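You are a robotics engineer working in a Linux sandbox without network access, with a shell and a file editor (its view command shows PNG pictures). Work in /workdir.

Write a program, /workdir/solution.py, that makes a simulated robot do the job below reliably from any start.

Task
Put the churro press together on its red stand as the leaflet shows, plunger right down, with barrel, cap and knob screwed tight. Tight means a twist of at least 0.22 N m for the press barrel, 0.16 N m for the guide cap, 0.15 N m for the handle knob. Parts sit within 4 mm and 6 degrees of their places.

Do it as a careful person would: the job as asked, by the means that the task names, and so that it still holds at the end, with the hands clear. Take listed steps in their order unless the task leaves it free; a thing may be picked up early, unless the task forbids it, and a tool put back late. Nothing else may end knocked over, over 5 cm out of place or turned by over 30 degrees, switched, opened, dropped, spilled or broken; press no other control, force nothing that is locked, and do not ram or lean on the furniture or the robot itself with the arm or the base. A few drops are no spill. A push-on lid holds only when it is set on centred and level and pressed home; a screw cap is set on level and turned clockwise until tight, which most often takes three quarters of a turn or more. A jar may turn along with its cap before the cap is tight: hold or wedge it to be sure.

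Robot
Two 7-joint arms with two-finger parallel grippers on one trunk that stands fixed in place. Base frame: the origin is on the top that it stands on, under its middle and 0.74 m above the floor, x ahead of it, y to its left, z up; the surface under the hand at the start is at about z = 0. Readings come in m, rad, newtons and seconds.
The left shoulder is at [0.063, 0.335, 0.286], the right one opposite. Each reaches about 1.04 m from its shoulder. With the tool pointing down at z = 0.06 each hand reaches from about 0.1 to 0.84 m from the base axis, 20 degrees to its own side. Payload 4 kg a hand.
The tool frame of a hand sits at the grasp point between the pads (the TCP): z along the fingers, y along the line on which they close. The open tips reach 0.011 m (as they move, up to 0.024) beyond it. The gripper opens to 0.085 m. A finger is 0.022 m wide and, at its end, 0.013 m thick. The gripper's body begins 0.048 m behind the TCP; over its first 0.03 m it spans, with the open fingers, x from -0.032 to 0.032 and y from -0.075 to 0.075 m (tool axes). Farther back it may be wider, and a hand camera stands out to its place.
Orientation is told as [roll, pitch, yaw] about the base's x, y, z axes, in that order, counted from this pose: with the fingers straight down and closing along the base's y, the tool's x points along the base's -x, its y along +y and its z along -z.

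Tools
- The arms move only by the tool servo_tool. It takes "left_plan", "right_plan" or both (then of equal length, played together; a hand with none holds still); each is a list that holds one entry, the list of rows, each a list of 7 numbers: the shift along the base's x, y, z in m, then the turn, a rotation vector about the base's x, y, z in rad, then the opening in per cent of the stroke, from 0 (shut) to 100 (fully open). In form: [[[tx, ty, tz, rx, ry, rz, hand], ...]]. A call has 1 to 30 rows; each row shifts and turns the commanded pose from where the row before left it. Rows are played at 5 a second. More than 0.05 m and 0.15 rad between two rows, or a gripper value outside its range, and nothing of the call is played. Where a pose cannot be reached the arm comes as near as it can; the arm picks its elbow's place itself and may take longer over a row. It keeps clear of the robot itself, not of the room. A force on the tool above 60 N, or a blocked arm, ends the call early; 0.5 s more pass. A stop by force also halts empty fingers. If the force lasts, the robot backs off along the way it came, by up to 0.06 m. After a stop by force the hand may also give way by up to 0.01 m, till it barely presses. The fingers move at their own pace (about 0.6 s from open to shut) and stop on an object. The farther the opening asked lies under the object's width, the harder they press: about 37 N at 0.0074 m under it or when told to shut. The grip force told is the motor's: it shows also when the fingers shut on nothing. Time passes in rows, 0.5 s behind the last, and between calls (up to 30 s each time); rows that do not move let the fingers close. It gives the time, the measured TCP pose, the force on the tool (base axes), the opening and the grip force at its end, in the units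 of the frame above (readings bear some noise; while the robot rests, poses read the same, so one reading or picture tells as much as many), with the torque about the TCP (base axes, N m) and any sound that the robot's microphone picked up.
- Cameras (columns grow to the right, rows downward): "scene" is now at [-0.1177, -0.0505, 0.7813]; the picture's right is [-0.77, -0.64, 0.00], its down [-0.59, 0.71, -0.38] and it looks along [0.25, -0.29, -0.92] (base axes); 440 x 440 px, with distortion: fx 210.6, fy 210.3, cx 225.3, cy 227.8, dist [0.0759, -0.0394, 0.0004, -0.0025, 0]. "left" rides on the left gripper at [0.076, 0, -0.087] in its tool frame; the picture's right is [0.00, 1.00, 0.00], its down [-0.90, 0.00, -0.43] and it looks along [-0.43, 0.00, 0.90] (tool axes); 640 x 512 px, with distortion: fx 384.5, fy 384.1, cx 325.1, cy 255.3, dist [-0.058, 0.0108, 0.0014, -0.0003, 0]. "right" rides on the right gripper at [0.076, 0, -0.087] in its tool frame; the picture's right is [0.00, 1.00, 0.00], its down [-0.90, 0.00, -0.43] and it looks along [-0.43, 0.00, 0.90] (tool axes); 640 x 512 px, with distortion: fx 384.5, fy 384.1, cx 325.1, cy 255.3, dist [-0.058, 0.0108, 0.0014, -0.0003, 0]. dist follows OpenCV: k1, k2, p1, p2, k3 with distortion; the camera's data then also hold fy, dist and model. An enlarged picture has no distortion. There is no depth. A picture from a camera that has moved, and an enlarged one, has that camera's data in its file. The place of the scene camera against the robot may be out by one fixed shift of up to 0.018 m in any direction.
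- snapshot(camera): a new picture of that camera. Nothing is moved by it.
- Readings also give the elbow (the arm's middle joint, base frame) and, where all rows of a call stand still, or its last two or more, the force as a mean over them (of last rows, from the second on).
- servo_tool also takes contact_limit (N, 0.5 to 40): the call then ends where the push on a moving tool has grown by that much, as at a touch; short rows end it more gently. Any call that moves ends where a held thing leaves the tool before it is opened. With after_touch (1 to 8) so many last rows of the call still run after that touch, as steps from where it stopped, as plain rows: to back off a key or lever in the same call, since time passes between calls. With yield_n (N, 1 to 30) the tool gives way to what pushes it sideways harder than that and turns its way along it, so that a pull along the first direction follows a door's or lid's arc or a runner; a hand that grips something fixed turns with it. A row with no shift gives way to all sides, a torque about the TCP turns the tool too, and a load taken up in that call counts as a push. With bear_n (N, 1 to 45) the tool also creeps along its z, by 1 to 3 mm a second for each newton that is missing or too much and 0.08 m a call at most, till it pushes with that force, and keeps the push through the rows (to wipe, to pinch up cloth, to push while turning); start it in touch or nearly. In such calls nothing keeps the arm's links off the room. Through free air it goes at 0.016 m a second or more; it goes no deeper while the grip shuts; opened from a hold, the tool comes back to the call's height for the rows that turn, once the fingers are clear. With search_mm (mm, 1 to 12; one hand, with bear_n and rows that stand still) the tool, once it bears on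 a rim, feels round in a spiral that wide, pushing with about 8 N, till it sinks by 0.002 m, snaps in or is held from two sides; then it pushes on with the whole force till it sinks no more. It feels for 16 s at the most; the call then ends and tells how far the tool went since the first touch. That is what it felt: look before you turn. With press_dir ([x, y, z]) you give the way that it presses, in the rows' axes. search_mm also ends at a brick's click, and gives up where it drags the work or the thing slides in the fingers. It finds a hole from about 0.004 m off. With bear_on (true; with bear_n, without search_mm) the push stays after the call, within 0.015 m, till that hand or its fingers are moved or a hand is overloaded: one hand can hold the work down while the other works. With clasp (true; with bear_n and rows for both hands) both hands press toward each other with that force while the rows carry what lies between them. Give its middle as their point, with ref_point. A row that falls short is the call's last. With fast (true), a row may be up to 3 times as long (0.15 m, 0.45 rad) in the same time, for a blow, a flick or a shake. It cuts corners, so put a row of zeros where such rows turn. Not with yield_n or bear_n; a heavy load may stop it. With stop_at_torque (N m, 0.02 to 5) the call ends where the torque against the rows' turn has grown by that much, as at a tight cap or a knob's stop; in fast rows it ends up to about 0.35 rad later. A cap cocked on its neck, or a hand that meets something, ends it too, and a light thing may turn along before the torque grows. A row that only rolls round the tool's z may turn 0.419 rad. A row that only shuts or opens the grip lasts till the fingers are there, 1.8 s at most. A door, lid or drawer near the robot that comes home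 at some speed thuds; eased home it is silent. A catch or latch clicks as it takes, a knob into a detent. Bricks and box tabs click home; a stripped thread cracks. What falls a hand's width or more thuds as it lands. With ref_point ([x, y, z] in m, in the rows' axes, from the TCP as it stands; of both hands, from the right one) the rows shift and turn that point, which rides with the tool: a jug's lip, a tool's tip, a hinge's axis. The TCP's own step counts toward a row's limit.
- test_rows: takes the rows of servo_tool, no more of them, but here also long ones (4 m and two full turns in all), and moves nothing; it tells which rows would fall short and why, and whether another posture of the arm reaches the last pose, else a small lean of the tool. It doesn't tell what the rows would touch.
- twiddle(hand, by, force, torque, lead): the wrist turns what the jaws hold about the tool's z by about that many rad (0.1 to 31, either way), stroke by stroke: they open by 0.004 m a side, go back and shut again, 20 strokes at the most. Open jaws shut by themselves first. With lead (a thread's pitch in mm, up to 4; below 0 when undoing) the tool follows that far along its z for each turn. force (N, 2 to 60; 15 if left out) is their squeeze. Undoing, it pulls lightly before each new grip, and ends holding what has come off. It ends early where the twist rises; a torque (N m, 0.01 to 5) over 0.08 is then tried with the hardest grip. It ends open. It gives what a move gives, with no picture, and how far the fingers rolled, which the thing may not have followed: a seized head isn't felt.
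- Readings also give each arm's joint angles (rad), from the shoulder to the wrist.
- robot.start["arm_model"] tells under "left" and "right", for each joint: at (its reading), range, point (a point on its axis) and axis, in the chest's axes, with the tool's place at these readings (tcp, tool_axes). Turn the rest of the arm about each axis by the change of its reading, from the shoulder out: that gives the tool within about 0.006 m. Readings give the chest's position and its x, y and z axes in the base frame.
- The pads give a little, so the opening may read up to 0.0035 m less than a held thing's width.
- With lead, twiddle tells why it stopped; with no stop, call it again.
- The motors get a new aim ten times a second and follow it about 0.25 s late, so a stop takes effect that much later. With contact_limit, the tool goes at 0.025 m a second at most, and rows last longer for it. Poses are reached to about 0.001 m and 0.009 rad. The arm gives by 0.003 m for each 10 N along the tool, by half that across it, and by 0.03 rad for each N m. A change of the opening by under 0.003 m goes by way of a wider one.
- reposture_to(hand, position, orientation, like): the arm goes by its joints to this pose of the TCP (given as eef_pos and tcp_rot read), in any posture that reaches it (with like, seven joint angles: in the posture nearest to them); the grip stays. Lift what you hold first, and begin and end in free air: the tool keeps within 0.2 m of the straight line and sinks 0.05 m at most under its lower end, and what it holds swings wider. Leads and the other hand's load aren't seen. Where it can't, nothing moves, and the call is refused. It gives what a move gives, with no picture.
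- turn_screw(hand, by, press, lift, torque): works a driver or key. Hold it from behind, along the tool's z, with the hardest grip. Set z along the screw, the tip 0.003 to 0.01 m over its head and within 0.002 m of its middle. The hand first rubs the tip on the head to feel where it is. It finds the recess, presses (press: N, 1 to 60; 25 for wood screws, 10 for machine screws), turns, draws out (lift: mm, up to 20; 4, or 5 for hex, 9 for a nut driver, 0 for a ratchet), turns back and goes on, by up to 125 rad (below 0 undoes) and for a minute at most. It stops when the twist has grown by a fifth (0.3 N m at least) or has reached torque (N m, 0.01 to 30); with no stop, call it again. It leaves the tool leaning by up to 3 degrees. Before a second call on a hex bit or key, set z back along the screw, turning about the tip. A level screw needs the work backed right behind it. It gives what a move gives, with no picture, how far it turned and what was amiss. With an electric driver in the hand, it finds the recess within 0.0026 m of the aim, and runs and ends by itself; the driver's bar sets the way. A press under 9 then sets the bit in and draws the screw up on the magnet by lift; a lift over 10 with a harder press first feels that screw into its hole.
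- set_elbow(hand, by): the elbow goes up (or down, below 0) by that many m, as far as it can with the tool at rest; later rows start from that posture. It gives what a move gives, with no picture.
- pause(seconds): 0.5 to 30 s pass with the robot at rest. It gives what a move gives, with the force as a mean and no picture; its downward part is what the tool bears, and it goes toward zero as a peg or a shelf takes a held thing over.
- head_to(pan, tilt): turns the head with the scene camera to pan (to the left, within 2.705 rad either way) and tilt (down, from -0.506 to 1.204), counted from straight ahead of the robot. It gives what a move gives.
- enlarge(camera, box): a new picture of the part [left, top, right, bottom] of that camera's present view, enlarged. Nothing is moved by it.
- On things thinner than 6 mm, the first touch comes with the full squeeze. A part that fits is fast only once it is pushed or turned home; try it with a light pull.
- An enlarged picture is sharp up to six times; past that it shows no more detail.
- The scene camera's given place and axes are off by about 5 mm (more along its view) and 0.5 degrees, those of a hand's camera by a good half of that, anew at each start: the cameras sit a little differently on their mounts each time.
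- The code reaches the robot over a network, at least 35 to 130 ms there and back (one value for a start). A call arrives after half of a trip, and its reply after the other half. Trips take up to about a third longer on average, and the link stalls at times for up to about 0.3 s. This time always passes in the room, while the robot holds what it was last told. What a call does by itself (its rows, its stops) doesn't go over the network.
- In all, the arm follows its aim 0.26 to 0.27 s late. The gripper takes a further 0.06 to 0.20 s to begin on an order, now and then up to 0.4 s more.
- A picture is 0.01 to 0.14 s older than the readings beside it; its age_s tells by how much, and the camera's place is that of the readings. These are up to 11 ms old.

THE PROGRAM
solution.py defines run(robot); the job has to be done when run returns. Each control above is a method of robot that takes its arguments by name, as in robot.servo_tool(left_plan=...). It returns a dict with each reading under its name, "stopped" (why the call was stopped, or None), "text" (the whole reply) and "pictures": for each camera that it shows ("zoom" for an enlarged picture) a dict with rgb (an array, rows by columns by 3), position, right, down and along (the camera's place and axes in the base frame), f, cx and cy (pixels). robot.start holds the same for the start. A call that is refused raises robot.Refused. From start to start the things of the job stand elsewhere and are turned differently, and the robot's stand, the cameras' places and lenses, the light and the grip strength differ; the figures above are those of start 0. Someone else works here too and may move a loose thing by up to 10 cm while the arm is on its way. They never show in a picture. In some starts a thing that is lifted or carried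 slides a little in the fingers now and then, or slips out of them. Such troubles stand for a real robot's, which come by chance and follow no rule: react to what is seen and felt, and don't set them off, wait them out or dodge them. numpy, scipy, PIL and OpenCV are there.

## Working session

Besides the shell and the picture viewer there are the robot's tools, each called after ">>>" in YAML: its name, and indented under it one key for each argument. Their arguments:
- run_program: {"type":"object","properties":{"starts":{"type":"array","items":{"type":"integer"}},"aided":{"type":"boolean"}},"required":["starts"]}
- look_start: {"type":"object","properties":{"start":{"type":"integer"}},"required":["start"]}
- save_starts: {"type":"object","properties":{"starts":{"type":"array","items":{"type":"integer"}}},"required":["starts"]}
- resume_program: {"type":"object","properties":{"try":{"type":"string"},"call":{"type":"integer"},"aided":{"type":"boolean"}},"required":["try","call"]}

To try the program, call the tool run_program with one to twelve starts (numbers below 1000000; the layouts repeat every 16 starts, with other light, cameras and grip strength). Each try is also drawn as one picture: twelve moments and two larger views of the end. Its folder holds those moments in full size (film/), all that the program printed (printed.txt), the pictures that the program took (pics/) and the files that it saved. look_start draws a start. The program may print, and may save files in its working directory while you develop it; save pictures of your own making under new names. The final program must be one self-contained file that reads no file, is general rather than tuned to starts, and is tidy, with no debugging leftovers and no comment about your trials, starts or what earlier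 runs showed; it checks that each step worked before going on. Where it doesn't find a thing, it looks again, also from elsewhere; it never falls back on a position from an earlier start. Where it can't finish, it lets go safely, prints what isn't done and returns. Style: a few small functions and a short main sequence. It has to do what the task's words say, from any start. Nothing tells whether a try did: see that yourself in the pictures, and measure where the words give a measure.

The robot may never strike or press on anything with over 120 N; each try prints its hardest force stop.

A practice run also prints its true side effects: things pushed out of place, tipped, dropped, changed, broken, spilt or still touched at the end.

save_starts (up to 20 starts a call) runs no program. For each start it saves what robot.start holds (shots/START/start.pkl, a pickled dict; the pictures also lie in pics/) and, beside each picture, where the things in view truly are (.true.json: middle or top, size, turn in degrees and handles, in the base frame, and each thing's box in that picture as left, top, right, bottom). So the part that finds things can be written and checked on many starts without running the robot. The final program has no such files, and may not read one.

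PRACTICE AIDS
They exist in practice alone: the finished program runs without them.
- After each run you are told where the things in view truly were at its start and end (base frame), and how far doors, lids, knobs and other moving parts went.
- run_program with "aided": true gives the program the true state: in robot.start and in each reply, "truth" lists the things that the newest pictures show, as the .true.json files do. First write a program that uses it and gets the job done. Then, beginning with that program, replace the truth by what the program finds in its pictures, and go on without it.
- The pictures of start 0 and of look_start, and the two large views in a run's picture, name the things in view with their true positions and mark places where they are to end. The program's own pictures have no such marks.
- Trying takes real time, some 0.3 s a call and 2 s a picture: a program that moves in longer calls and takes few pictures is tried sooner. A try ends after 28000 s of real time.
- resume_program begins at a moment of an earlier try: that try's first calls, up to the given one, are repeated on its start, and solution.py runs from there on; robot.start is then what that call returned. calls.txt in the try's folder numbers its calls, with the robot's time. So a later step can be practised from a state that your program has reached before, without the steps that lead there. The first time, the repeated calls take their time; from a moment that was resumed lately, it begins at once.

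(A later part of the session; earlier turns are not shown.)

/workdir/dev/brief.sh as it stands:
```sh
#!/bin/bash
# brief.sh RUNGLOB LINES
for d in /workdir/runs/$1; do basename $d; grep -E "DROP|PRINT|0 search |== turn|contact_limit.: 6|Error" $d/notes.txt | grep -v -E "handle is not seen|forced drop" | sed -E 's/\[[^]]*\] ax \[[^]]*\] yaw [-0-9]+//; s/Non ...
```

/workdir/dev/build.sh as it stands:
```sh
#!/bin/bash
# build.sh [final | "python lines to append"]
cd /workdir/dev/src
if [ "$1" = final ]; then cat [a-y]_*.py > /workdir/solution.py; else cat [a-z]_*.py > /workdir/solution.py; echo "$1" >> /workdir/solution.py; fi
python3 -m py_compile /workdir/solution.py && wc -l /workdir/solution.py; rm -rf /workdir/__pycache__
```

>>> run_program:
  starts: [196,197,198,199,200,201,202,203,204,205,206,207]

```text
start 196: the program ran to its end; ended at 969 s after 438 calls; force stops 0; side effects: none; picture: runs/037_start196/film.png
truly, at the start (base frame, m): star nozzle middle [0.139, -0.703, 0.025], turned -50.0 degrees; plunger middle [0.024, -0.439, 0.083], turned -18.0 degrees; cross handle middle [0.284, -0.548, 0.01], turned -91.0 degrees; press barrel middle [0.036, -0.735, 0.058], turned 175.0 degrees; guide cap middle [0.234, -0.376, 0.015], turned 93.0 degrees; handle knob middle [0.108, -0.408, 0.015], turned 144.0 degrees; nozzle rest middle [0.248, -0.69, 0.017], turned 90.0 degrees; hibiscus mould middle [0.238, -0.027, 0.053], turned 90.0 degrees; pineapple mould middle [0.238, -0.079, 0.053], turned 90.0 degrees; mamey mould middle [0.238, -0.131, 0.053], turned 90.0 degrees; leaflet middle [-0.182, -0.487, 0.133], turned 100.0 degrees; lime mould middle [0.238, -0.183, 0.053], turned 90.0 degrees; lime mould middle [0.158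, -0.027, 0.053], turned 90.0 degrees
truly, at the end (base frame, m): cross handle middle [0.158, -0.549, 0.253], turned -91.0 degrees; press barrel middle [0.158, -0.55, 0.147], turned 7.0 degrees; guide cap middle [0.158, -0.55, 0.212], turned -136.0 degrees; handle knob middle [0.158, -0.549, 0.277], turned -88.0 degrees; lime mould middle [0.238, -0.183, 0.053], turned 90.0 degrees; mamey mould middle [0.238, -0.131, 0.053], turned 90.0 degrees; pineapple mould middle [0.158, -0.183, 0.053], turned 90.0 degrees; hibiscus mould middle [0.158, -0.131, 0.053], turned 90.0 degrees; pineapple mould middle [0.238, -0.079, 0.053], turned 90.0 degrees; nozzle rest middle [0.248, -0.69, 0.017], turned 90.0 degrees; mamey mould middle [0.158, -0.079, 0.053], turned 90.0 degrees; mould holder middle [0.198, -0.105, 0.016], turned 90.0 degrees; hibiscus mould middle [0.238, -0.027, 0.053], turned 90.0 degrees; lime mould middle [0.158, -0.027, 0.053], turned 90.0 degrees; leaflet middle [-0.182, -0.487, 0.133], turned 100.0 degrees
plunger: the fingers are 6 mm apart, so the plunger is not held proper

start 197: the program ran to its end; ended at 920 s after 412 calls; force stops 0; side effects: none; picture: runs/037_start197/film.png
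truly, at the start (base frame, m): star nozzle middle [0.223, -0.779, 0.025], turned 51.0 degrees; plunger middle [-0.015, -0.563, 0.083], turned -66.0 degrees; cross handle middle [0.266, -0.446, 0.01], turned -108.0 degrees; press barrel middle [-0.001, -0.719, 0.058], turned -93.0 degrees; guide cap middle [0.274, -0.298, 0.015], turned -58.0 degrees; handle knob middle [0.137, -0.434, 0.015], turned 54.0 degrees; nozzle rest middle [0.248, -0.69, 0.017], turned 90.0 degrees; hopper middle [0.243, -0.99, 0.048], turned 90.0 degrees; leaflet middle [-0.206, -0.601, 0.133], turned 93.0 degrees; hibiscus mould middle [0.238, -0.027, 0.053], turned 90.0 degrees; pineapple mould middle [0.238, -0.079, 0.053], turned 90.0 degrees; mamey mould middle [0.238, -0.131, 0.053], turned 90.0 degrees; lime mould middle [0.238, -0.183, 0.053], turned 90.0 degrees; lime mould middle [0.158, -0.027, 0.053], turned 90.0 degrees; mamey mould middle [0.158, -0.079, 0.053], turned 90.0 degrees
truly, at the end (base frame, m): cross handle middle [0.157, -0.55, 0.253], turned 89.0 degrees; press barrel middle [0.158, -0.55, 0.147], turned 108.0 degrees; guide cap middle [0.158, -0.55, 0.212], turned 47.0 degrees; handle knob middle [0.157, -0.55, 0.277], turned 157.0 degrees; lime mould middle [0.238, -0.183, 0.053], turned 90.0 degrees; mamey mould middle [0.238, -0.131, 0.053], turned 90.0 degrees; pineapple mould middle [0.158, -0.183, 0.053], turned 90.0 degrees; hibiscus mould middle [0.158, -0.131, 0.053], turned 90.0 degrees; pineapple mould middle [0.238, -0.079, 0.053], turned 90.0 degrees; nozzle rest middle [0.248, -0.69, 0.017], turned 90.0 degrees; mamey mould middle [0.158, -0.079, 0.053], turned 90.0 degrees; mould holder middle [0.198, -0.105, 0.016], turned 90.0 degrees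; hibiscus mould middle [0.238, -0.027, 0.053], turned 90.0 degrees; lime mould middle [0.158, -0.027, 0.053], turned 90.0 degrees; leaflet middle [-0.206, -0.601, 0.133], turned 93.0 degrees

start 198: the program ran to its end; ended at 905 s after 400 calls; force stops 0; side effects: none; picture: runs/037_start198/film.png
truly, at the start (base frame, m): star nozzle middle [0.281, -0.48, 0.026], turned -32.0 degrees; plunger middle [0.078, -0.151, 0.083], turned 73.0 degrees; cross handle middle [0.354, -0.405, 0.01], turned -85.0 degrees; press barrel middle [0.176, -0.425, 0.058], turned -162.0 degrees; guide cap middle [0.321, -0.199, 0.015], turned 157.0 degrees; handle knob middle [0.223, -0.16, 0.015], turned 178.0 degrees; nozzle rest middle [0.279, -0.427, 0.017], turned 107.0 degrees; lime mould middle [0.288, 0.067, 0.053], turned 90.0 degrees; hopper middle [0.293, -0.74, 0.048], turned 90.0 degrees; mamey mould middle [0.288, 0.119, 0.053], turned 90.0 degrees; pineapple mould middle [0.208, 0.067, 0.053], turned 90.0 degrees; pineapple mould middle [0.288, 0.171, 0.053], turned 90.0 degrees; hibiscus mould middle [0.208, 0.119, 0.053], turned 90.0 degrees
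truly, at the end (base frame, m): plunger middle [0.207, -0.3, 0.189], turned -98.0 degrees; cross handle middle [0.207, -0.3, 0.253], turned -92.0 degrees; press barrel middle [0.208, -0.3, 0.148], turned 57.0 degrees; guide cap middle [0.208, -0.3, 0.212], turned -32.0 degrees; handle knob middle [0.207, -0.3, 0.277], turned -74.0 degrees; lime mould middle [0.288, 0.067, 0.053], turned 90.0 degrees; mamey mould middle [0.288, 0.119, 0.053], turned 90.0 degrees; pineapple mould middle [0.208, 0.067, 0.053], turned 90.0 degrees; hibiscus mould middle [0.208, 0.119, 0.053], turned 90.0 degrees; pineapple mould middle [0.288, 0.171, 0.053], turned 90.0 degrees; nozzle rest middle [0.279, -0.427, 0.017], turned 107.0 degrees; mamey mould middle [0.208, 0.171, 0.053], turned 90.0 degrees; mould holder middle [0.248, 0.145, 0.016], turned 90.0 degrees; hibiscus mould middle [0.288, 0.223, 0.053], turned 90.0 degrees; lime mould middle [0.208, 0.223, 0.053], turned 90.0 degrees

start 199: the program ran to its end; ended at 1052 s after 500 calls; force stops 0; side effects: none; picture: runs/037_start199/film.png
truly, at the start (base frame, m): star nozzle middle [0.179, -0.159, 0.025], turned 98.0 degrees; plunger middle [0.064, -0.225, 0.083], turned -61.0 degrees; cross handle middle [0.313, -0.236, 0.01], turned 79.0 degrees; press barrel middle [0.181, -0.391, 0.058], turned 90.0 degrees; guide cap middle [0.3, -0.107, 0.015], turned 140.0 degrees; handle knob middle [0.091, -0.149, 0.015], turned -157.0 degrees; lime mould middle [0.288, 0.117, 0.053], turned 90.0 degrees; nozzle rest middle [0.298, -0.39, 0.017], turned 90.0 degrees; hopper middle [0.293, -0.69, 0.048], turned 90.0 degrees; mamey mould middle [0.288, 0.169, 0.053], turned 90.0 degrees; pineapple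 mould middle [0.288, 0.221, 0.053], turned 90.0 degrees; pineapple mould middle [0.208, 0.117, 0.053], turned 90.0 degrees
truly, at the end (base frame, m): plunger middle [0.208, -0.249, 0.189], turned 82.0 degrees; cross handle middle [0.208, -0.249, 0.253], turned -92.0 degrees; press barrel middle [0.208, -0.25, 0.148], turned -41.0 degrees; guide cap middle [0.208, -0.25, 0.212], turned -62.0 degrees; handle knob middle [0.208, -0.249, 0.277], turned -51.0 degrees; lime mould middle [0.288, 0.117, 0.053], turned 90.0 degrees; mamey mould middle [0.288, 0.169, 0.053], turned 90.0 degrees; pineapple mould middle [0.208, 0.117, 0.053], turned 90.0 degrees; hibiscus mould middle [0.208, 0.169, 0.053], turned 90.0 degrees; pineapple mould middle [0.288, 0.221, 0.053], turned 90.0 degrees; nozzle rest middle [0.298, -0.39, 0.017], turned 90.0 degrees; mamey mould middle [0.208, 0.221, 0.053], turned 90.0 degrees; mould holder middle [0.248, 0.195, 0.016], turned 90.0 degrees; hibiscus mould middle [0.288, 0.273, 0.053], turned 90.0 degrees; lime mould middle [0.208, 0.273, 0.053], turned 90.0 degrees; leaflet middle [-0.131, -0.322, 0.133], turned 94.0 degrees
cap: the fingers are 0 mm apart, so the cap is not held properly
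handle: a move was stopped: stopped in row 6 (right hand): the held th

start 200: the program ran to its end; ended at 903 s after 395 calls; force stops 0; side effects: none; picture: runs/037_start200/film.png
truly, at the start (base frame, m): star nozzle middle [0.051, -0.233, 0.025], turned 135.0 degrees; plunger middle [0.116, -0.112, 0.083], turned -20.0 degrees; cross handle middle [0.344, -0.31, 0.01], turned 65.0 degrees; press barrel middle [0.188, -0.481, 0.058], turned 155.0 degrees; guide cap middle [0.298, -0.1, 0.015], turned -178.0 degrees; handle knob middle [0.217, -0.13, 0.015], turned -138.0 degrees; nozzle rest middle [0.298, -0.44, 0.017], turned 90.0 degrees; lime mould middle [0.288, 0.067, 0.053], turned 90.0 degrees; mamey mould middle [0.288, 0.119, 0.053], turned 90.0 degrees; hopper middle [0.293, -0.74, 0.048], turned 90.0 degrees; pineapple mould middle [0.288, 0.171, 0.053], turned 90.0 degrees; pineapple mould middle [0.208, 0.067, 0.053], turned 90.0 degrees; hibiscus mould middle [0.208, 0.119, 0.053], turned 90.0 degrees
truly, at the end (base frame, m): plunger middle [0.208, -0.3, 0.189], turned 171.0 degrees; cross handle middle [0.208, -0.3, 0.253], turned -93.0 degrees; press barrel middle [0.208, -0.3, 0.148], turned 25.0 degrees; guide cap middle [0.208, -0.3, 0.212], turned -30.0 degrees; handle knob middle [0.208, -0.3, 0.277], turned -23.0 degrees; lime mould middle [0.288, 0.067, 0.053], turned 90.0 degrees; mamey mould middle [0.288, 0.119, 0.053], turned 90.0 degrees; pineapple mould middle [0.208, 0.067, 0.053], turned 90.0 degrees; hibiscus mould middle [0.208, 0.119, 0.053], turned 90.0 degrees; pineapple mould middle [0.288, 0.171, 0.053], turned 90.0 degrees; mamey mould middle [0.208, 0.171, 0.053], turned 90.0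 degrees; mould holder middle [0.248, 0.145, 0.016], turned 90.0 degrees; nozzle rest middle [0.298, -0.44, 0.017], turned 90.0 degrees; hibiscus mould middle [0.288, 0.223, 0.053], turned 90.0 degrees; lime mould middle [0.208, 0.223, 0.053], turned 90.0 degrees; leaflet middle [-0.139, -0.338, 0.133], turned 101.0 degrees

start 201: the program ran to its end; ended at 889 s after 414 calls; force stops 0; side effects: none; picture: runs/037_start201/film.png
truly, at the start (base frame, m): star nozzle middle [0.098, -0.636, 0.025], turned 85.0 degrees; plunger middle [0.167, -0.326, 0.083], turned -69.0 degrees; cross handle middle [0.288, -0.609, 0.01], turned 13.0 degrees; press barrel middle [0.12, -0.734, 0.058], turned 157.0 degrees; guide cap middle [0.283, -0.448, 0.015], turned -38.0 degrees; handle knob middle [0.124, -0.396, 0.015], turned -101.0 degrees; nozzle rest middle [0.248, -0.69, 0.017], turned 90.0 degrees; leaflet middle [-0.143, -0.468, 0.133], turned 102.0 degrees; hibiscus mould middle [0.238, -0.027, 0.053], turned 90.0 degrees; pineapple mould middle [0.238, -0.079, 0.053], turned 90.0 degrees; mamey mould middle [0.238, -0.131, 0.053], turned 90.0 degrees; lime mould middle [0.238, -0.183, 0.053], turned 90.0 degrees; lime mould middle [0.158, -0.027, 0.053], turned 90.0 degrees; mamey mould middle [0.158, -0.079, 0.053], turned 90.0 degrees
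truly, at the end (base frame, m): cross handle middle [0.157, -0.55, 0.253], turned -91.0 degrees; press barrel middle [0.158, -0.55, 0.148], turned -18.0 degrees; guide cap middle [0.158, -0.55, 0.212], turned 107.0 degrees; handle knob middle [0.158, -0.55, 0.277], turned 10.0 degrees; lime mould middle [0.238, -0.183, 0.053], turned 90.0 degrees; mamey mould middle [0.238, -0.131, 0.053], turned 90.0 degrees; pineapple mould middle [0.158, -0.183, 0.053], turned 90.0 degrees; hibiscus mould middle [0.158, -0.131, 0.053], turned 90.0 degrees; pineapple mould middle [0.238, -0.079, 0.053], turned 90.0 degrees; nozzle rest middle [0.248, -0.69, 0.017], turned 90.0 degrees; mamey mould middle [0.158, -0.079, 0.053], turned 90.0 degrees; mould holder middle [0.198, -0.105, 0.016], turned 90.0 degrees; hibiscus mould middle [0.238, -0.027, 0.053], turned 90.0 degrees; leaflet middle [-0.143, -0.468, 0.133], turned 102.0 degrees; lime mould middle [0.158, -0.027, 0.053], turned 90.0 degrees

start 202: the program ran to its end; ended at 921 s after 420 calls; force stops 0; side effects: none; picture: runs/037_start202/film.png
truly, at the start (base frame, m): star nozzle middle [0.338, -0.323, 0.025], turned -159.0 degrees; plunger middle [0.052, -0.217, 0.083], turned -37.0 degrees; cross handle middle [0.277, -0.035, 0.01], turned 9.0 degrees; guide cap middle [0.338, -0.18, 0.015], turned 46.0 degrees; handle knob middle [0.236, -0.103, 0.015], turned 86.0 degrees; lime mould middle [0.288, 0.067, 0.053], turned 90.0 degrees; nozzle rest middle [0.298, -0.44, 0.017], turned 90.0 degrees; mamey mould middle [0.288, 0.119, 0.053], turned 90.0 degrees; hopper middle [0.293, -0.74, 0.048], turned 90.0 degrees; pineapple mould middle [0.208, 0.067, 0.053], turned 90.0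 degrees; pineapple mould middle [0.288, 0.171, 0.053], turned 90.0 degrees; hibiscus mould middle [0.208, 0.119, 0.053], turned 90.0 degrees; hibiscus mould middle [0.288, 0.223, 0.053], turned 90.0 degrees
truly, at the end (base frame, m): star nozzle middle [0.208, -0.3, 0.082], turned -150.0 degrees; plunger middle [0.207, -0.3, 0.189], turned 82.0 degrees; cross handle middle [0.207, -0.3, 0.253], turned -92.0 degrees; press barrel middle [0.208, -0.3, 0.147], turned 13.0 degrees; guide cap middle [0.208, -0.3, 0.212], turned -147.0 degrees; handle knob middle [0.207, -0.3, 0.277], turned -173.0 degrees; lime mould middle [0.288, 0.067, 0.053], turned 90.0 degrees; mamey mould middle [0.288, 0.119, 0.053], turned 90.0 degrees; pineapple mould middle [0.208, 0.067, 0.053], turned 90.0 degrees; hibiscus mould middle [0.208, 0.119, 0.053], turned 90.0 degrees; pineapple mould middle [0.288, 0.171, 0.053], turned 90.0 degrees; nozzle rest middle [0.298, -0.44, 0.017], turned 90.0 degrees; mamey mould middle [0.208, 0.171, 0.053], turned 90.0 degrees; mould holder middle [0.248, 0.145, 0.016], turned 90.0 degrees; hibiscus mould middle [0.288, 0.223, 0.053], turned 90.0 degrees; lime mould middle [0.208, 0.223, 0.053], turned 90.0 degrees

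start 203: the program ran to its end; ended at 881 s after 402 calls; force stops 0; side effects: none; picture: runs/037_start203/film.png
truly, at the start (base frame, m): star nozzle middle [0.267, -0.798, 0.025], turned 87.0 degrees; plunger middle [-0.01, -0.41, 0.083], turned 52.0 degrees; cross handle middle [0.313, -0.532, 0.01], turned 85.0 degrees; press barrel middle [0.049, -0.689, 0.058], turned 35.0 degrees; guide cap middle [0.21, -0.289, 0.015], turned -166.0 degrees; handle knob middle [0.257, -0.479, 0.015], turned 27.0 degrees; pineapple mould middle [0.238, -0.079, 0.053], turned 90.0 degrees; hibiscus mould middle [0.238, -0.027, 0.053], turned 90.0 degrees; mamey mould middle [0.238, -0.131, 0.053], turned 90.0 degrees; lime mould middle [0.238, -0.183, 0.053], turned 90.0 degrees; nozzle rest middle [0.248, -0.69, 0.017], turned 90.0 degrees; mamey mould middle [0.158, -0.079, 0.053], turned 90.0 degrees; lime mould middle [0.158, -0.027, 0.053], turned 90.0 degrees; hibiscus mould middle [0.158, -0.131, 0.053], turned 90.0 degrees
truly, at the end (base frame, m): cross handle middle [0.157, -0.55, 0.253], turned 88.0 degrees; press barrel middle [0.158, -0.55, 0.147], turned -131.0 degrees; guide cap middle [0.158, -0.55, 0.212], turned -18.0 degrees; handle knob middle [0.157, -0.55, 0.277], turned 129.0 degrees; lime mould middle [0.238, -0.183, 0.053], turned 90.0 degrees; mamey mould middle [0.238, -0.131, 0.053], turned 90.0 degrees; pineapple mould middle [0.158, -0.183, 0.053], turned 90.0 degrees; hibiscus mould middle [0.158, -0.131, 0.053], turned 90.0 degrees; pineapple mould middle [0.238, -0.079, 0.053], turned 90.0 degrees; nozzle rest middle [0.248, -0.69, 0.017], turned 90.0 degrees; mamey mould middle [0.158, -0.079, 0.053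], turned 90.0 degrees; mould holder middle [0.198, -0.105, 0.016], turned 90.0 degrees; hibiscus mould middle [0.238, -0.027, 0.053], turned 90.0 degrees; lime mould middle [0.158, -0.027, 0.053], turned 90.0 degrees; leaflet middle [-0.201, -0.448, 0.133], turned 90.0 degrees

start 204: the program ran to its end; ended at 894 s after 412 calls; force stops 0; side effects: none; picture: runs/037_start204/film.png
truly, at the start (base frame, m): star nozzle middle [0.149, -0.723, 0.025], turned 166.0 degrees; plunger middle [0.008, -0.508, 0.083], turned 168.0 degrees; cross handle middle [0.331, -0.574, 0.01], turned -103.0 degrees; press barrel middle [0.026, -0.653, 0.058], turned -148.0 degrees; guide cap middle [0.266, -0.357, 0.015], turned 43.0 degrees; nozzle rest middle [0.248, -0.69, 0.017], turned 90.0 degrees; hibiscus mould middle [0.238, -0.027, 0.053], turned 90.0 degrees; pineapple mould middle [0.238, -0.079, 0.053], turned 90.0 degrees; mamey mould middle [0.238, -0.131, 0.053], turned 90.0 degrees; lime mould middle [0.238, -0.183, 0.053], turned 90.0 degrees
truly, at the end (base frame, m): cross handle middle [0.158, -0.55, 0.253], turned -93.0 degrees; press barrel middle [0.158, -0.55, 0.147], turned 48.0 degrees; guide cap middle [0.158, -0.55, 0.212], turned 167.0 degrees; handle knob middle [0.158, -0.55, 0.277], turned -89.0 degrees; lime mould middle [0.238, -0.183, 0.053], turned 90.0 degrees; mamey mould middle [0.238, -0.131, 0.053], turned 90.0 degrees; pineapple mould middle [0.158, -0.183, 0.053], turned 90.0 degrees; hibiscus mould middle [0.158, -0.131, 0.053], turned 90.0 degrees; pineapple mould middle [0.238, -0.079, 0.053], turned 90.0 degrees; nozzle rest middle [0.248, -0.69, 0.017], turned 90.0 degrees; mamey mould middle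 [0.158, -0.079, 0.053], turned 90.0 degrees; mould holder middle [0.198, -0.105, 0.016], turned 90.0 degrees; hibiscus mould middle [0.238, -0.027, 0.053], turned 90.0 degrees; lime mould middle [0.158, -0.027, 0.053], turned 90.0 degrees; leaflet middle [-0.2, -0.527, 0.133], turned 98.0 degrees

start 205: the program ran to its end; ended at 893 s after 410 calls; force stops 0; side effects: none; picture: runs/037_start205/film.png
truly, at the start (base frame, m): star nozzle middle [0.247, -0.804, 0.025], turned -58.0 degrees; plunger middle [0.046, -0.426, 0.083], turned -45.0 degrees; cross handle middle [0.262, -0.301, 0.01], turned 56.0 degrees; press barrel middle [0.045, -0.668, 0.058], turned 68.0 degrees; guide cap middle [0.284, -0.578, 0.015], turned 99.0 degrees; handle knob middle [0.229, -0.412, 0.015], turned 58.0 degrees; leaflet middle [-0.138, -0.531, 0.133], turned 100.0 degrees; nozzle rest middle [0.248, -0.69, 0.017], turned 90.0 degrees; hibiscus mould middle [0.238, -0.027, 0.053], turned 90.0 degrees; pineapple mould middle [0.238, -0.079, 0.053], turned 90.0 degrees; mamey mould middle [0.238, -0.131, 0.053], turned 90.0 degrees; lime mould middle [0.238, -0.183, 0.053], turned 90.0 degrees; lime mould middle [0.158, -0.027, 0.053], turned 90.0 degrees; mamey mould middle [0.158, -0.079, 0.053], turned 90.0 degrees
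truly, at the end (base frame, m): cross handle middle [0.158, -0.55, 0.253], turned -92.0 degrees; press barrel middle [0.158, -0.55, 0.148], turned -66.0 degrees; guide cap middle [0.158, -0.55, 0.212], turned -98.0 degrees; handle knob middle [0.158, -0.55, 0.277], turned 173.0 degrees; lime mould middle [0.238, -0.183, 0.053], turned 90.0 degrees; mamey mould middle [0.238, -0.131, 0.053], turned 90.0 degrees; pineapple mould middle [0.158, -0.183, 0.053], turned 90.0 degrees; hibiscus mould middle [0.158, -0.131, 0.053], turned 90.0 degrees; pineapple mould middle [0.238, -0.079, 0.053], turned 90.0 degrees; nozzle rest middle [0.248, -0.69, 0.017], turned 90.0 degrees; mamey mould middle [0.158, -0.079, 0.053], turned 90.0 degrees; mould holder middle [0.198, -0.105, 0.016], turned 90.0 degrees; hibiscus mould middle [0.238, -0.027, 0.053], turned 90.0 degrees; leaflet middle [-0.138, -0.531, 0.133], turned 100.0 degrees; lime mould middle [0.158, -0.027, 0.053], turned 90.0 degrees

start 206: the program ran to its end; ended at 899 s after 414 calls; force stops 0; side effects: none; picture: runs/037_start206/film.png
truly, at the start (base frame, m): star nozzle middle [0.069, -0.229, 0.025], turned 107.0 degrees; plunger middle [0.083, -0.099, 0.083], turned 18.0 degrees; cross handle middle [0.354, -0.312, 0.01], turned 106.0 degrees; guide cap middle [0.306, -0.178, 0.015], turned -85.0 degrees; handle knob middle [0.218, -0.144, 0.015], turned -166.0 degrees; lime mould middle [0.288, 0.067, 0.053], turned 90.0 degrees; mamey mould middle [0.288, 0.119, 0.053], turned 90.0 degrees; pineapple mould middle [0.208, 0.067, 0.053], turned 90.0 degrees; pineapple mould middle [0.288, 0.171, 0.053], turned 90.0 degrees; hibiscus mould middle [0.208, 0.119, 0.053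], turned 90.0 degrees; nozzle rest middle [0.298, -0.44, 0.017], turned 90.0 degrees; mould holder middle [0.248, 0.145, 0.016], turned 90.0 degrees; hibiscus mould middle [0.288, 0.223, 0.053], turned 90.0 degrees; mamey mould middle [0.208, 0.171, 0.053], turned 90.0 degrees; hopper middle [0.293, -0.74, 0.048], turned 90.0 degrees
truly, at the end (base frame, m): plunger middle [0.208, -0.299, 0.189], turned 172.0 degrees; cross handle middle [0.208, -0.299, 0.253], turned 88.0 degrees; press barrel middle [0.208, -0.3, 0.148], turned 22.0 degrees; guide cap middle [0.208, -0.3, 0.212], turned 75.0 degrees; handle knob middle [0.208, -0.299, 0.277], turned -53.0 degrees; lime mould middle [0.288, 0.067, 0.053], turned 90.0 degrees; mamey mould middle [0.288, 0.119, 0.053], turned 90.0 degrees; pineapple mould middle [0.208, 0.067, 0.053], turned 90.0 degrees; hibiscus mould middle [0.208, 0.119, 0.053], turned 90.0 degrees; pineapple mould middle [0.288, 0.171, 0.053], turned 90.0 degrees; nozzle rest middle [0.298, -0.44, 0.017], turned 90.0 degrees; mamey mould middle [0.208, 0.171, 0.053], turned 90.0 degrees; mould holder middle [0.248, 0.145, 0.016], turned 90.0 degrees; hibiscus mould middle [0.288, 0.223, 0.053], turned 90.0 degrees; lime mould middle [0.208, 0.223, 0.053], turned 90.0 degrees

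start 207: the program ran to its end; ended at 893 s after 403 calls; force stops 0; side effects: none; picture: runs/037_start207/film.png
truly, at the start (base frame, m): star nozzle middle [0.316, -0.53, 0.025], turned -118.0 degrees; plunger middle [0.066, -0.13, 0.083], turned -135.0 degrees; cross handle middle [0.296, -0.085, 0.01], turned -7.0 degrees; press barrel middle [0.2, -0.458, 0.058], turned -110.0 degrees; guide cap middle [0.335, -0.159, 0.015], turned -1.0 degrees; handle knob middle [0.259, -0.147, 0.015], turned -38.0 degrees; nozzle rest middle [0.298, -0.44, 0.017], turned 90.0 degrees; lime mould middle [0.288, 0.067, 0.053], turned 90.0 degrees; mamey mould middle [0.288, 0.119, 0.053], turned 90.0 degrees; hopper middle [0.293, -0.74, 0.048], turned 90.0 degrees; pineapple mould middle [0.288, 0.171, 0.053], turned 90.0 degrees; pineapple mould middle [0.208, 0.067, 0.053], turned 90.0 degrees; hibiscus mould middle [0.208, 0.119, 0.053], turned 90.0 degrees; mould holder middle [0.248, 0.145, 0.016], turned 90.0 degrees; hibiscus mould middle [0.288, 0.223, 0.053], turned 90.0 degrees
truly, at the end (base frame, m): plunger middle [0.207, -0.3, 0.189], turned -6.0 degrees; cross handle middle [0.207, -0.3, 0.253], turned -90.0 degrees; press barrel middle [0.208, -0.3, 0.148], turned 113.0 degrees; guide cap middle [0.208, -0.3, 0.212], turned 161.0 degrees; handle knob middle [0.207, -0.3, 0.277], turned 91.0 degrees; lime mould middle [0.288, 0.067, 0.053], turned 90.0 degrees; mamey mould middle [0.288, 0.119, 0.053], turned 90.0 degrees; pineapple mould middle [0.208, 0.067, 0.053], turned 90.0 degrees; hibiscus mould middle [0.208, 0.119, 0.053], turned 90.0 degrees; pineapple mould middle [0.288, 0.171, 0.053], turned 90.0 degrees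; nozzle rest middle [0.298, -0.44, 0.017], turned 90.0 degrees; mamey mould middle [0.208, 0.171, 0.053], turned 90.0 degrees; mould holder middle [0.248, 0.145, 0.016], turned 90.0 degrees; hibiscus mould middle [0.288, 0.223, 0.053], turned 90.0 degrees; lime mould middle [0.208, 0.223, 0.053], turned 90.0 degrees; leaflet middle [-0.154, -0.368, 0.133], turned 89.0 degrees
```

```bash
cd /workdir; dev/brief.sh '037_*' 8; grep -hE "screwed" runs/037_*/notes.txt | awk '{print $4,$5}' | tr '\n' ';'; echo; grep -E "twiddle" runs/037_start196/notes.txt | grep -v None | cut -c1-400
```

```text
037_start196
151 PRINT plunger: the fingers are 6 mm apart, so the plunger is not held properly
191 search plunger  tilt 0 mid [  25. -439.   83.] 
037_start197
037_start198
037_start199
189 PRINT cap: the fingers are 0 mm apart, so the cap is not held properly
286 PRINT handle:  in row 6 : LEFT
330 search handle  tilt 0 mid [ 314. -235.   10.] 
037_start200
037_start201
037_start202
037_start203
037_start204
037_start205
037_start206
037_start207
barrel 16.1;cap 15.6;knob 41.3;barrel 16.0;cap 15.6;knob 41.9;barrel 15.8;cap 15.8;knob 41.7;barrel 15.8;cap 15.0;knob 41.7;barrel 16.0;cap 15.6;knob 41.6;barrel 15.8;cap 15.6;knob 41.9;barrel 15.8;cap 15.6;knob 41.7;barrel 15.8;cap 15.6;knob 41.9;barrel 15.8;cap 15.6;knob 41.1;barrel 15.8;cap 15.0;knob 41.8;barrel 15.8;cap 15.0;knob 41.7;barrel 15.8;cap 15.0;knob 41.3;
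 125  260.6    . twiddle {} 0.541 [ 158.6 -550.5  189.9] F [-0.4, 0.5, 0.3] w 0.0682 the twist at the wrist rose to the torque asked for []
 280  586.4    . twiddle {} 0.035 [ 157.7 -550.   233.6] F [0.8, 0.0, 0.8] w 0.0552 the twist at the wrist rose to the torque asked for []
 453  959.2    . twiddle {} 2.251 [ 157.2 -550.1  296.1] F [0.3, -0.3, -1.0] w 0.0437 the twist at the wrist rose to the torque asked for []
```

View /workdir/runs/037_start196/film.png

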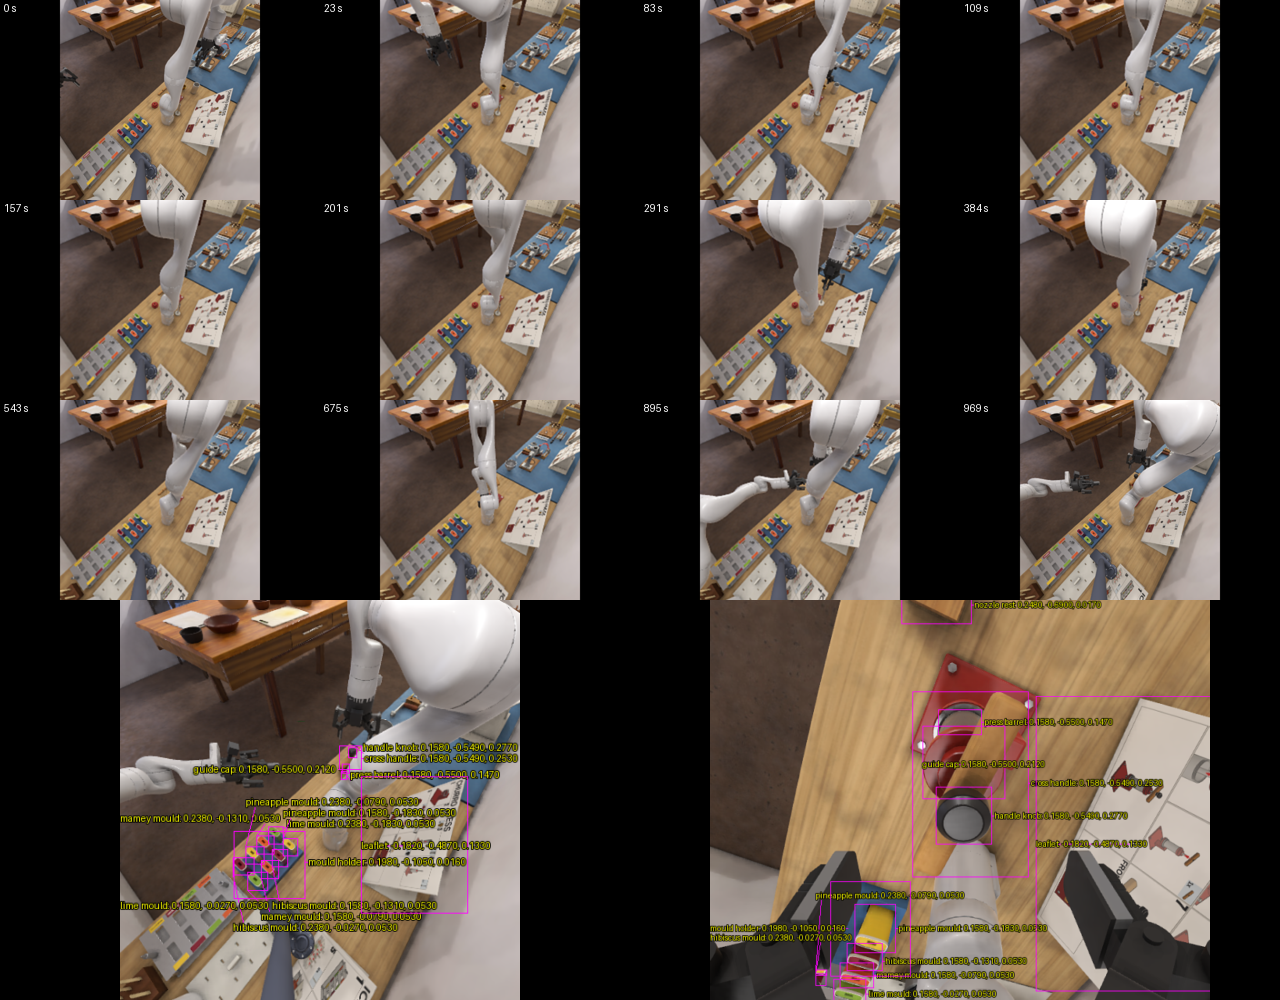

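```bash
cd /workdir; dev/build.sh "DROPS=('nozzle','barrel','plunger','cap','handle','knob'); SPAN=(0.07,0.45)"
```

```text
1614 /workdir/solution.py
```

>>> run_program:
  starts: [208,209,210,211,212,213,214,215]

```text
start 208: the program ran to its end; ended at 1150 s after 585 calls; force stops 0; side effects: churro piston was dropped, not set down; churro cap was dropped, not set down; picture: runs/038_start208/film.png
truly, at the start (base frame, m): star nozzle middle [0.187, -0.552, 0.025], turned -80.0 degrees; plunger middle [0.173, -0.093, 0.083], turned -79.0 degrees; cross handle middle [0.322, -0.342, 0.01], turned 139.0 degrees; guide cap middle [0.303, -0.164, 0.015], turned 110.0 degrees; handle knob middle [0.209, -0.016, 0.015], turned -11.0 degrees; nozzle rest middle [0.298, -0.44, 0.017], turned 90.0 degrees; hopper middle [0.293, -0.74, 0.048], turned 90.0 degrees; lime mould middle [0.288, 0.067, 0.053], turned 90.0 degrees; mamey mould middle [0.288, 0.119, 0.053], turned 90.0 degrees; pineapple mould middle [0.208, 0.067, 0.053], turned 90.0 degrees; pineapple mould middle [0.288, 0.171, 0.053], turned 90.0 degrees; hibiscus mould middle [0.208, 0.119, 0.053], turned 90.0 degrees
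truly, at the end (base frame, m): plunger middle [0.208, -0.3, 0.189], turned 164.0 degrees; cross handle middle [0.207, -0.301, 0.254], turned 163.0 degrees; press barrel middle [0.208, -0.3, 0.147], turned -35.0 degrees; guide cap middle [0.208, -0.3, 0.212], turned -86.0 degrees; handle knob middle [0.208, -0.3, 0.283], turned 92.0 degrees; nozzle rest middle [0.298, -0.44, 0.017], turned 90.0 degrees; hibiscus mould middle [0.288, 0.223, 0.053], turned 90.0 degrees; pineapple mould middle [0.288, 0.171, 0.053], turned 90.0 degrees; lime mould middle [0.208, 0.223, 0.053], turned 90.0 degrees; mamey mould middle [0.288, 0.119, 0.053], turned 90.0 degrees; mamey mould middle [0.208, 0.171, 0.053], turned 90.0 degrees; leaflet middle [-0.153, -0.354, 0.133], turned 95.0 degrees
nozzle: the fingers are 0 mm apart, so the nozzle is not held properly
cap: the fingers are 0 mm apart, so the cap is not held properly
not done: the handle is not seen right down and across the stand

start 209: the program ran to its end; ended at 2306 s after 1045 calls; force stops 0; side effects: churro knob on the floor; churro barrel was dropped, not set down; churro piston was dropped, not set down; picture: runs/038_start209/film.png
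truly, at the start (base frame, m): star nozzle middle [0.046, -0.711, 0.025], turned -167.0 degrees; plunger middle [0.011, -0.474, 0.083], turned -127.0 degrees; cross handle middle [0.203, -0.346, 0.01], turned 149.0 degrees; press barrel middle [0.15, -0.719, 0.058], turned -167.0 degrees; guide cap middle [0.316, -0.351, 0.015], turned 2.0 degrees; handle knob middle [0.285, -0.539, 0.015], turned 19.0 degrees; nozzle rest middle [0.248, -0.69, 0.017], turned 90.0 degrees; hibiscus mould middle [0.238, -0.027, 0.053], turned 90.0 degrees; pineapple mould middle [0.238, -0.079, 0.053], turned 90.0 degrees; mamey mould middle [0.238, -0.131, 0.053], turned 90.0 degrees; lime mould middle [0.238, -0.183, 0.053], turned 90.0 degrees
truly, at the end (base frame, m): press barrel middle [0.158, -0.55, 0.148], turned -133.0 degrees; nozzle rest middle [0.25, -0.69, 0.017], turned 91.0 degrees
nozzle: the fingers are 0 mm apart, so the nozzle is not held properly
handle: a move was stopped: stopped in row 10 (right hand): the held t
not done: knob (the knob is nowhere to be seen)

start 210: the program ran to its end; ended at 1652 s after 745 calls; force stops 0; side effects: none; picture: runs/038_start210/film.png
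truly, at the start (base frame, m): star nozzle middle [0.248, -0.553, 0.025], turned -5.0 degrees; plunger middle [0.17, -0.119, 0.083], turned -136.0 degrees; cross handle middle [0.339, -0.274, 0.01], turned -59.0 degrees; guide cap middle [0.295, -0.128, 0.015], turned 80.0 degrees; handle knob middle [0.055, -0.149, 0.015], turned 161.0 degrees; nozzle rest middle [0.298, -0.44, 0.017], turned 90.0 degrees; hopper middle [0.293, -0.74, 0.048], turned 90.0 degrees; lime mould middle [0.288, 0.067, 0.053], turned 90.0 degrees; mamey mould middle [0.288, 0.119, 0.053], turned 90.0 degrees; pineapple mould middle [0.208, 0.067, 0.053], turned 90.0 degrees; pineapple mould middle [0.288, 0.171, 0.053], turned 90.0 degrees; hibiscus mould middle [0.208, 0.119, 0.053], turned 90.0 degrees
truly, at the end (base frame, m): plunger middle [0.17, -0.119, 0.083], turned -136.0 degrees; cross handle middle [0.339, -0.274, 0.01], turned -59.0 degrees; press barrel middle [0.208, -0.3, 0.148], turned 93.0 degrees; guide cap middle [0.295, -0.128, 0.015], turned 80.0 degrees; handle knob middle [0.055, -0.149, 0.015], turned 161.0 degrees; hibiscus mould middle [0.288, 0.223, 0.053], turned 90.0 degrees; pineapple mould middle [0.289, 0.171, 0.053], turned 90.0 degrees; nozzle rest middle [0.298, -0.439, 0.017], turned 90.0 degrees; lime mould middle [0.208, 0.223, 0.053], turned 90.0 degrees; mamey mould middle [0.289, 0.119, 0.053], turned 90.0 degrees; mamey mould middle [0.209, 0.171, 0.053], turned 90.0 degrees; leaflet middle [-0.131, -0.365, 0.133], turned 89.0 degrees
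nozzle: a move was stopped: stopped in row 6 (right hand): the held th
barrel: a move was stopped: stopped in row 6 (right hand): the held th
barrel: the hand touched something on its way down to the barrel
barrel: the right hand does not reach [ 0.207 -0.297  0.187]
barrel: the right hand does not reach [ 0.334 -0.275  0.4  ]
barrel: the right hand does not reach [ 0.334 -0.275  0.4  ]
barrel: the right hand does not reach [-0.002 -0.685  0.4  ]
barrel: a move was stopped: stopped in row 6 (right hand): the arm was
barrel: the right hand does not reach [ 0.334 -0.275  0.4  ]
barrel: the right hand does not reach [ 0.334 -0.275  0.4  ]
barrel: the right hand does not reach [-0.002 -0.685  0.4  ]
not done: barrel, plunger, cap, handle, knob (the right hand does not

start 211: the program ran to its end; ended at 884 s after 390 calls; force stops 0; side effects: none; picture: runs/038_start211/film.png
truly, at the start (base frame, m): star nozzle middle [0.221, -0.768, 0.025], turned -19.0 degrees; plunger middle [0.023, -0.462, 0.083], turned 166.0 degrees; cross handle middle [0.283, -0.436, 0.01], turned -61.0 degrees; press barrel middle [0.015, -0.642, 0.058], turned 72.0 degrees; guide cap middle [0.156, -0.329, 0.015], turned -11.0 degrees; pineapple mould middle [0.238, -0.079, 0.053], turned 90.0 degrees; hibiscus mould middle [0.238, -0.027, 0.053], turned 90.0 degrees; mamey mould middle [0.238, -0.131, 0.053], turned 90.0 degrees; lime mould middle [0.238, -0.183, 0.053], turned 90.0 degrees; nozzle rest middle [0.248, -0.69, 0.017], turned 90.0 degrees; mould holder middle [0.198, -0.105, 0.016], turned 90.0 degrees; mamey mould middle [0.158, -0.079, 0.053], turned 90.0 degrees
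truly, at the end (base frame, m): star nozzle middle [0.158, -0.55, 0.082], turned 16.0 degrees; plunger middle [0.023, -0.462, 0.083], turned 166.0 degrees; cross handle middle [0.283, -0.436, 0.01], turned -61.0 degrees; guide cap middle [0.156, -0.329, 0.015], turned -11.0 degrees; nozzle rest middle [0.248, -0.688, 0.017], turned 88.0 degrees; leaflet middle [-0.171, -0.566, 0.133], turned 94.0 degrees
nozzle: a move was stopped: stopped in row 19 (right hand): the held t
nozzle: a move was stopped: stopped (right hand): the held thing left 
not done: barrel, plunger, cap, handle, knob (the barrel is nowhere to

start 212: the program ran to its end; ended at 1255 s after 617 calls; force stops 0; side effects: churro bar on the floor; picture: runs/038_start212/film.png
truly, at the start (base frame, m): star nozzle middle [0.139, -0.703, 0.025], turned -50.0 degrees; plunger middle [0.024, -0.439, 0.083], turned -18.0 degrees; cross handle middle [0.284, -0.548, 0.01], turned -91.0 degrees; press barrel middle [0.036, -0.735, 0.058], turned 175.0 degrees; guide cap middle [0.234, -0.376, 0.015], turned 93.0 degrees; handle knob middle [0.108, -0.408, 0.015], turned 144.0 degrees; nozzle rest middle [0.248, -0.69, 0.017], turned 90.0 degrees; hibiscus mould middle [0.238, -0.027, 0.053], turned 90.0 degrees; pineapple mould middle [0.238, -0.079, 0.053], turned 90.0 degrees; leaflet middle [-0.182, -0.487, 0.133], turned 100.0 degrees; mamey mould middle [0.238, -0.131, 0.053], turned 90.0 degrees; lime mould middle [0.238, -0.183, 0.053], turned 90.0 degrees
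truly, at the end (base frame, m): plunger middle [0.158, -0.55, 0.189], turned -12.0 degrees; cross handle middle [0.488, -0.49, -0.729], turned -1.0 degrees; press barrel middle [0.158, -0.55, 0.148], turned 10.0 degrees; guide cap middle [0.158, -0.55, 0.212], turned -135.0 degrees; handle knob middle [0.108, -0.408, 0.015], turned 144.0 degrees; hibiscus mould middle [0.238, -0.027, 0.053], turned 90.0 degrees; pineapple mould middle [0.238, -0.079, 0.053], turned 90.0 degrees; mamey mould middle [0.238, -0.131, 0.053], turned 90.0 degrees; lime mould middle [0.158, -0.027, 0.053], turned 90.0 degrees; mamey mould middle [0.158, -0.079, 0.053], turned 90.0 degrees; lime mould middle [0.238, -0.183, 0.053], turned 90.0 degrees
cap: the fingers are 0 mm apart, so the cap is not held properly
not done: handle, knob (the handle is nowhere to be seen)

start 213: the program ran to its end; ended at 1558 s after 691 calls; force stops 0; side effects: none; picture: runs/038_start213/film.png
truly, at the start (base frame, m): star nozzle middle [0.223, -0.779, 0.025], turned 51.0 degrees; plunger middle [-0.015, -0.563, 0.083], turned -66.0 degrees; cross handle middle [0.266, -0.446, 0.01], turned -108.0 degrees; press barrel middle [-0.001, -0.719, 0.058], turned -93.0 degrees; guide cap middle [0.274, -0.298, 0.015], turned -58.0 degrees; hibiscus mould middle [0.238, -0.027, 0.053], turned 90.0 degrees; pineapple mould middle [0.238, -0.079, 0.053], turned 90.0 degrees; mamey mould middle [0.238, -0.131, 0.053], turned 90.0 degrees; lime mould middle [0.238, -0.183, 0.053], turned 90.0 degrees; lime mould middle [0.158, -0.027, 0.053], turned 90.0 degrees
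truly, at the end (base frame, m): plunger middle [-0.094, -0.745, 0.014], turned -95.0 degrees; cross handle middle [0.266, -0.446, 0.01], turned -108.0 degrees; press barrel middle [0.158, -0.55, 0.147], turned 116.0 degrees; guide cap middle [0.274, -0.298, 0.015], turned -58.0 degrees; leaflet middle [-0.208, -0.6, 0.133], turned 93.0 degrees; nozzle rest middle [0.248, -0.69, 0.017], turned 90.0 degrees
barrel: a move was stopped: stopped in row 6 (right hand): the held th
plunger: the hand touched something on its way down to the plunger
plunger: the fingers are 0 mm apart, so the plunger is not held proper
not done: plunger, cap, handle, knob (the plunger is nowhere to be see

start 214: the program ran to its end; ended at 2073 s after 997 calls; force stops 0; side effects: churro piston was dropped, not set down; churro barrel was dropped, not set down; churro cap was dropped, not set down; picture: runs/038_start214/film.png
truly, at the start (base frame, m): star nozzle middle [0.281, -0.48, 0.026], turned -32.0 degrees; plunger middle [0.078, -0.151, 0.083], turned 73.0 degrees; cross handle middle [0.354, -0.405, 0.01], turned -85.0 degrees; press barrel middle [0.176, -0.425, 0.058], turned -162.0 degrees; guide cap middle [0.321, -0.199, 0.015], turned 157.0 degrees; handle knob middle [0.223, -0.16, 0.015], turned 178.0 degrees; hopper middle [0.293, -0.74, 0.048], turned 90.0 degrees; nozzle rest middle [0.279, -0.427, 0.017], turned 107.0 degrees; lime mould middle [0.288, 0.067, 0.053], turned 90.0 degrees; mamey mould middle [0.288, 0.119, 0.053], turned 90.0 degrees; pineapple mould middle [0.208, 0.067, 0.053], turned 90.0 degrees; pineapple mould middle [0.288, 0.171, 0.053], turned 90.0 degrees
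truly, at the end (base frame, m): plunger middle [0.208, -0.3, 0.189], turned 55.0 degrees; cross handle middle [0.208, -0.3, 0.254], turned -34.0 degrees; press barrel middle [0.208, -0.3, 0.147], turned 165.0 degrees; guide cap middle [0.208, -0.3, 0.212], turned -10.0 degrees; handle knob middle [0.286, -0.376, 0.015], turned -174.0 degrees; nozzle rest middle [0.281, -0.429, 0.017], turned 105.0 degrees; hibiscus mould middle [0.288, 0.223, 0.053], turned 90.0 degrees; pineapple mould middle [0.288, 0.171, 0.053], turned 90.0 degrees; lime mould middle [0.208, 0.223, 0.053], turned 90.0 degrees; mamey mould middle [0.288, 0.119, 0.053], turned 90.0 degrees; mamey mould middle [0.208, 0.171, 0.053], turned 90.0 degrees
barrel: a move was stopped: stopped (right hand): the held thing left 
knob: there is no room to grip the knob
knob: there is no room to grip the knob
knob: there is no room to grip the knob
knob: there is no room to grip the knob
knob: there is no room to grip the knob
knob: there is no room to grip the knob
knob: there is no room to grip the knob
knob: there is no room to grip the knob
knob: there is no room to grip the knob
not done: knob (the knob could not be put in)

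start 215: the program ran to its end; ended at 983 s after 467 calls; force stops 0; side effects: churro cap on the floor; churro piston was dropped, not set down; churro cap was dropped, not set down; picture: runs/038_start215/film.png
truly, at the start (base frame, m): star nozzle middle [0.179, -0.159, 0.025], turned 98.0 degrees; plunger middle [0.064, -0.225, 0.083], turned -61.0 degrees; cross handle middle [0.313, -0.235, 0.01], turned 79.0 degrees; press barrel middle [0.182, -0.391, 0.058], turned 90.0 degrees; guide cap middle [0.3, -0.107, 0.015], turned 140.0 degrees; handle knob middle [0.091, -0.149, 0.015], turned -157.0 degrees; nozzle rest middle [0.298, -0.39, 0.017], turned 90.0 degrees; hopper middle [0.293, -0.69, 0.048], turned 90.0 degrees; lime mould middle [0.288, 0.117, 0.053], turned 90.0 degrees; mamey mould middle [0.288, 0.169, 0.053], turned 90.0 degrees; pineapple mould middle [0.208, 0.117, 0.053], turned 90.0 degrees; pineapple mould middle [0.288, 0.221, 0.053], turned 90.0 degrees
truly, at the end (base frame, m): plunger middle [0.208, -0.25, 0.189], turned -113.0 degrees; cross handle middle [0.313, -0.235, 0.01], turned 79.0 degrees; press barrel middle [0.208, -0.25, 0.147], turned -42.0 degrees; guide cap middle [0.299, -0.705, -0.725], turned -86.0 degrees; handle knob middle [0.091, -0.149, 0.015], turned -157.0 degrees; nozzle rest middle [0.298, -0.39, 0.017], turned 90.0 degrees; hibiscus mould middle [0.288, 0.273, 0.053], turned 90.0 degrees; pineapple mould middle [0.288, 0.221, 0.053], turned 90.0 degrees; mamey mould middle [0.288, 0.169, 0.053], turned 90.0 degrees; lime mould middle [0.208, 0.273, 0.053], turned 90.0 degrees; mamey mould middle [0.208, 0.221, 0.053], turned 90.0 degrees; lime mould middle [0.288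, 0.117, 0.053], turned 90.0 degrees; hibiscus mould middle [0.208, 0.169, 0.053], turned 90.0 degrees; mould holder middle [0.248, 0.195, 0.016], turned 90.0 degrees
not done: cap, handle, knob (the cap is nowhere to be seen)
```

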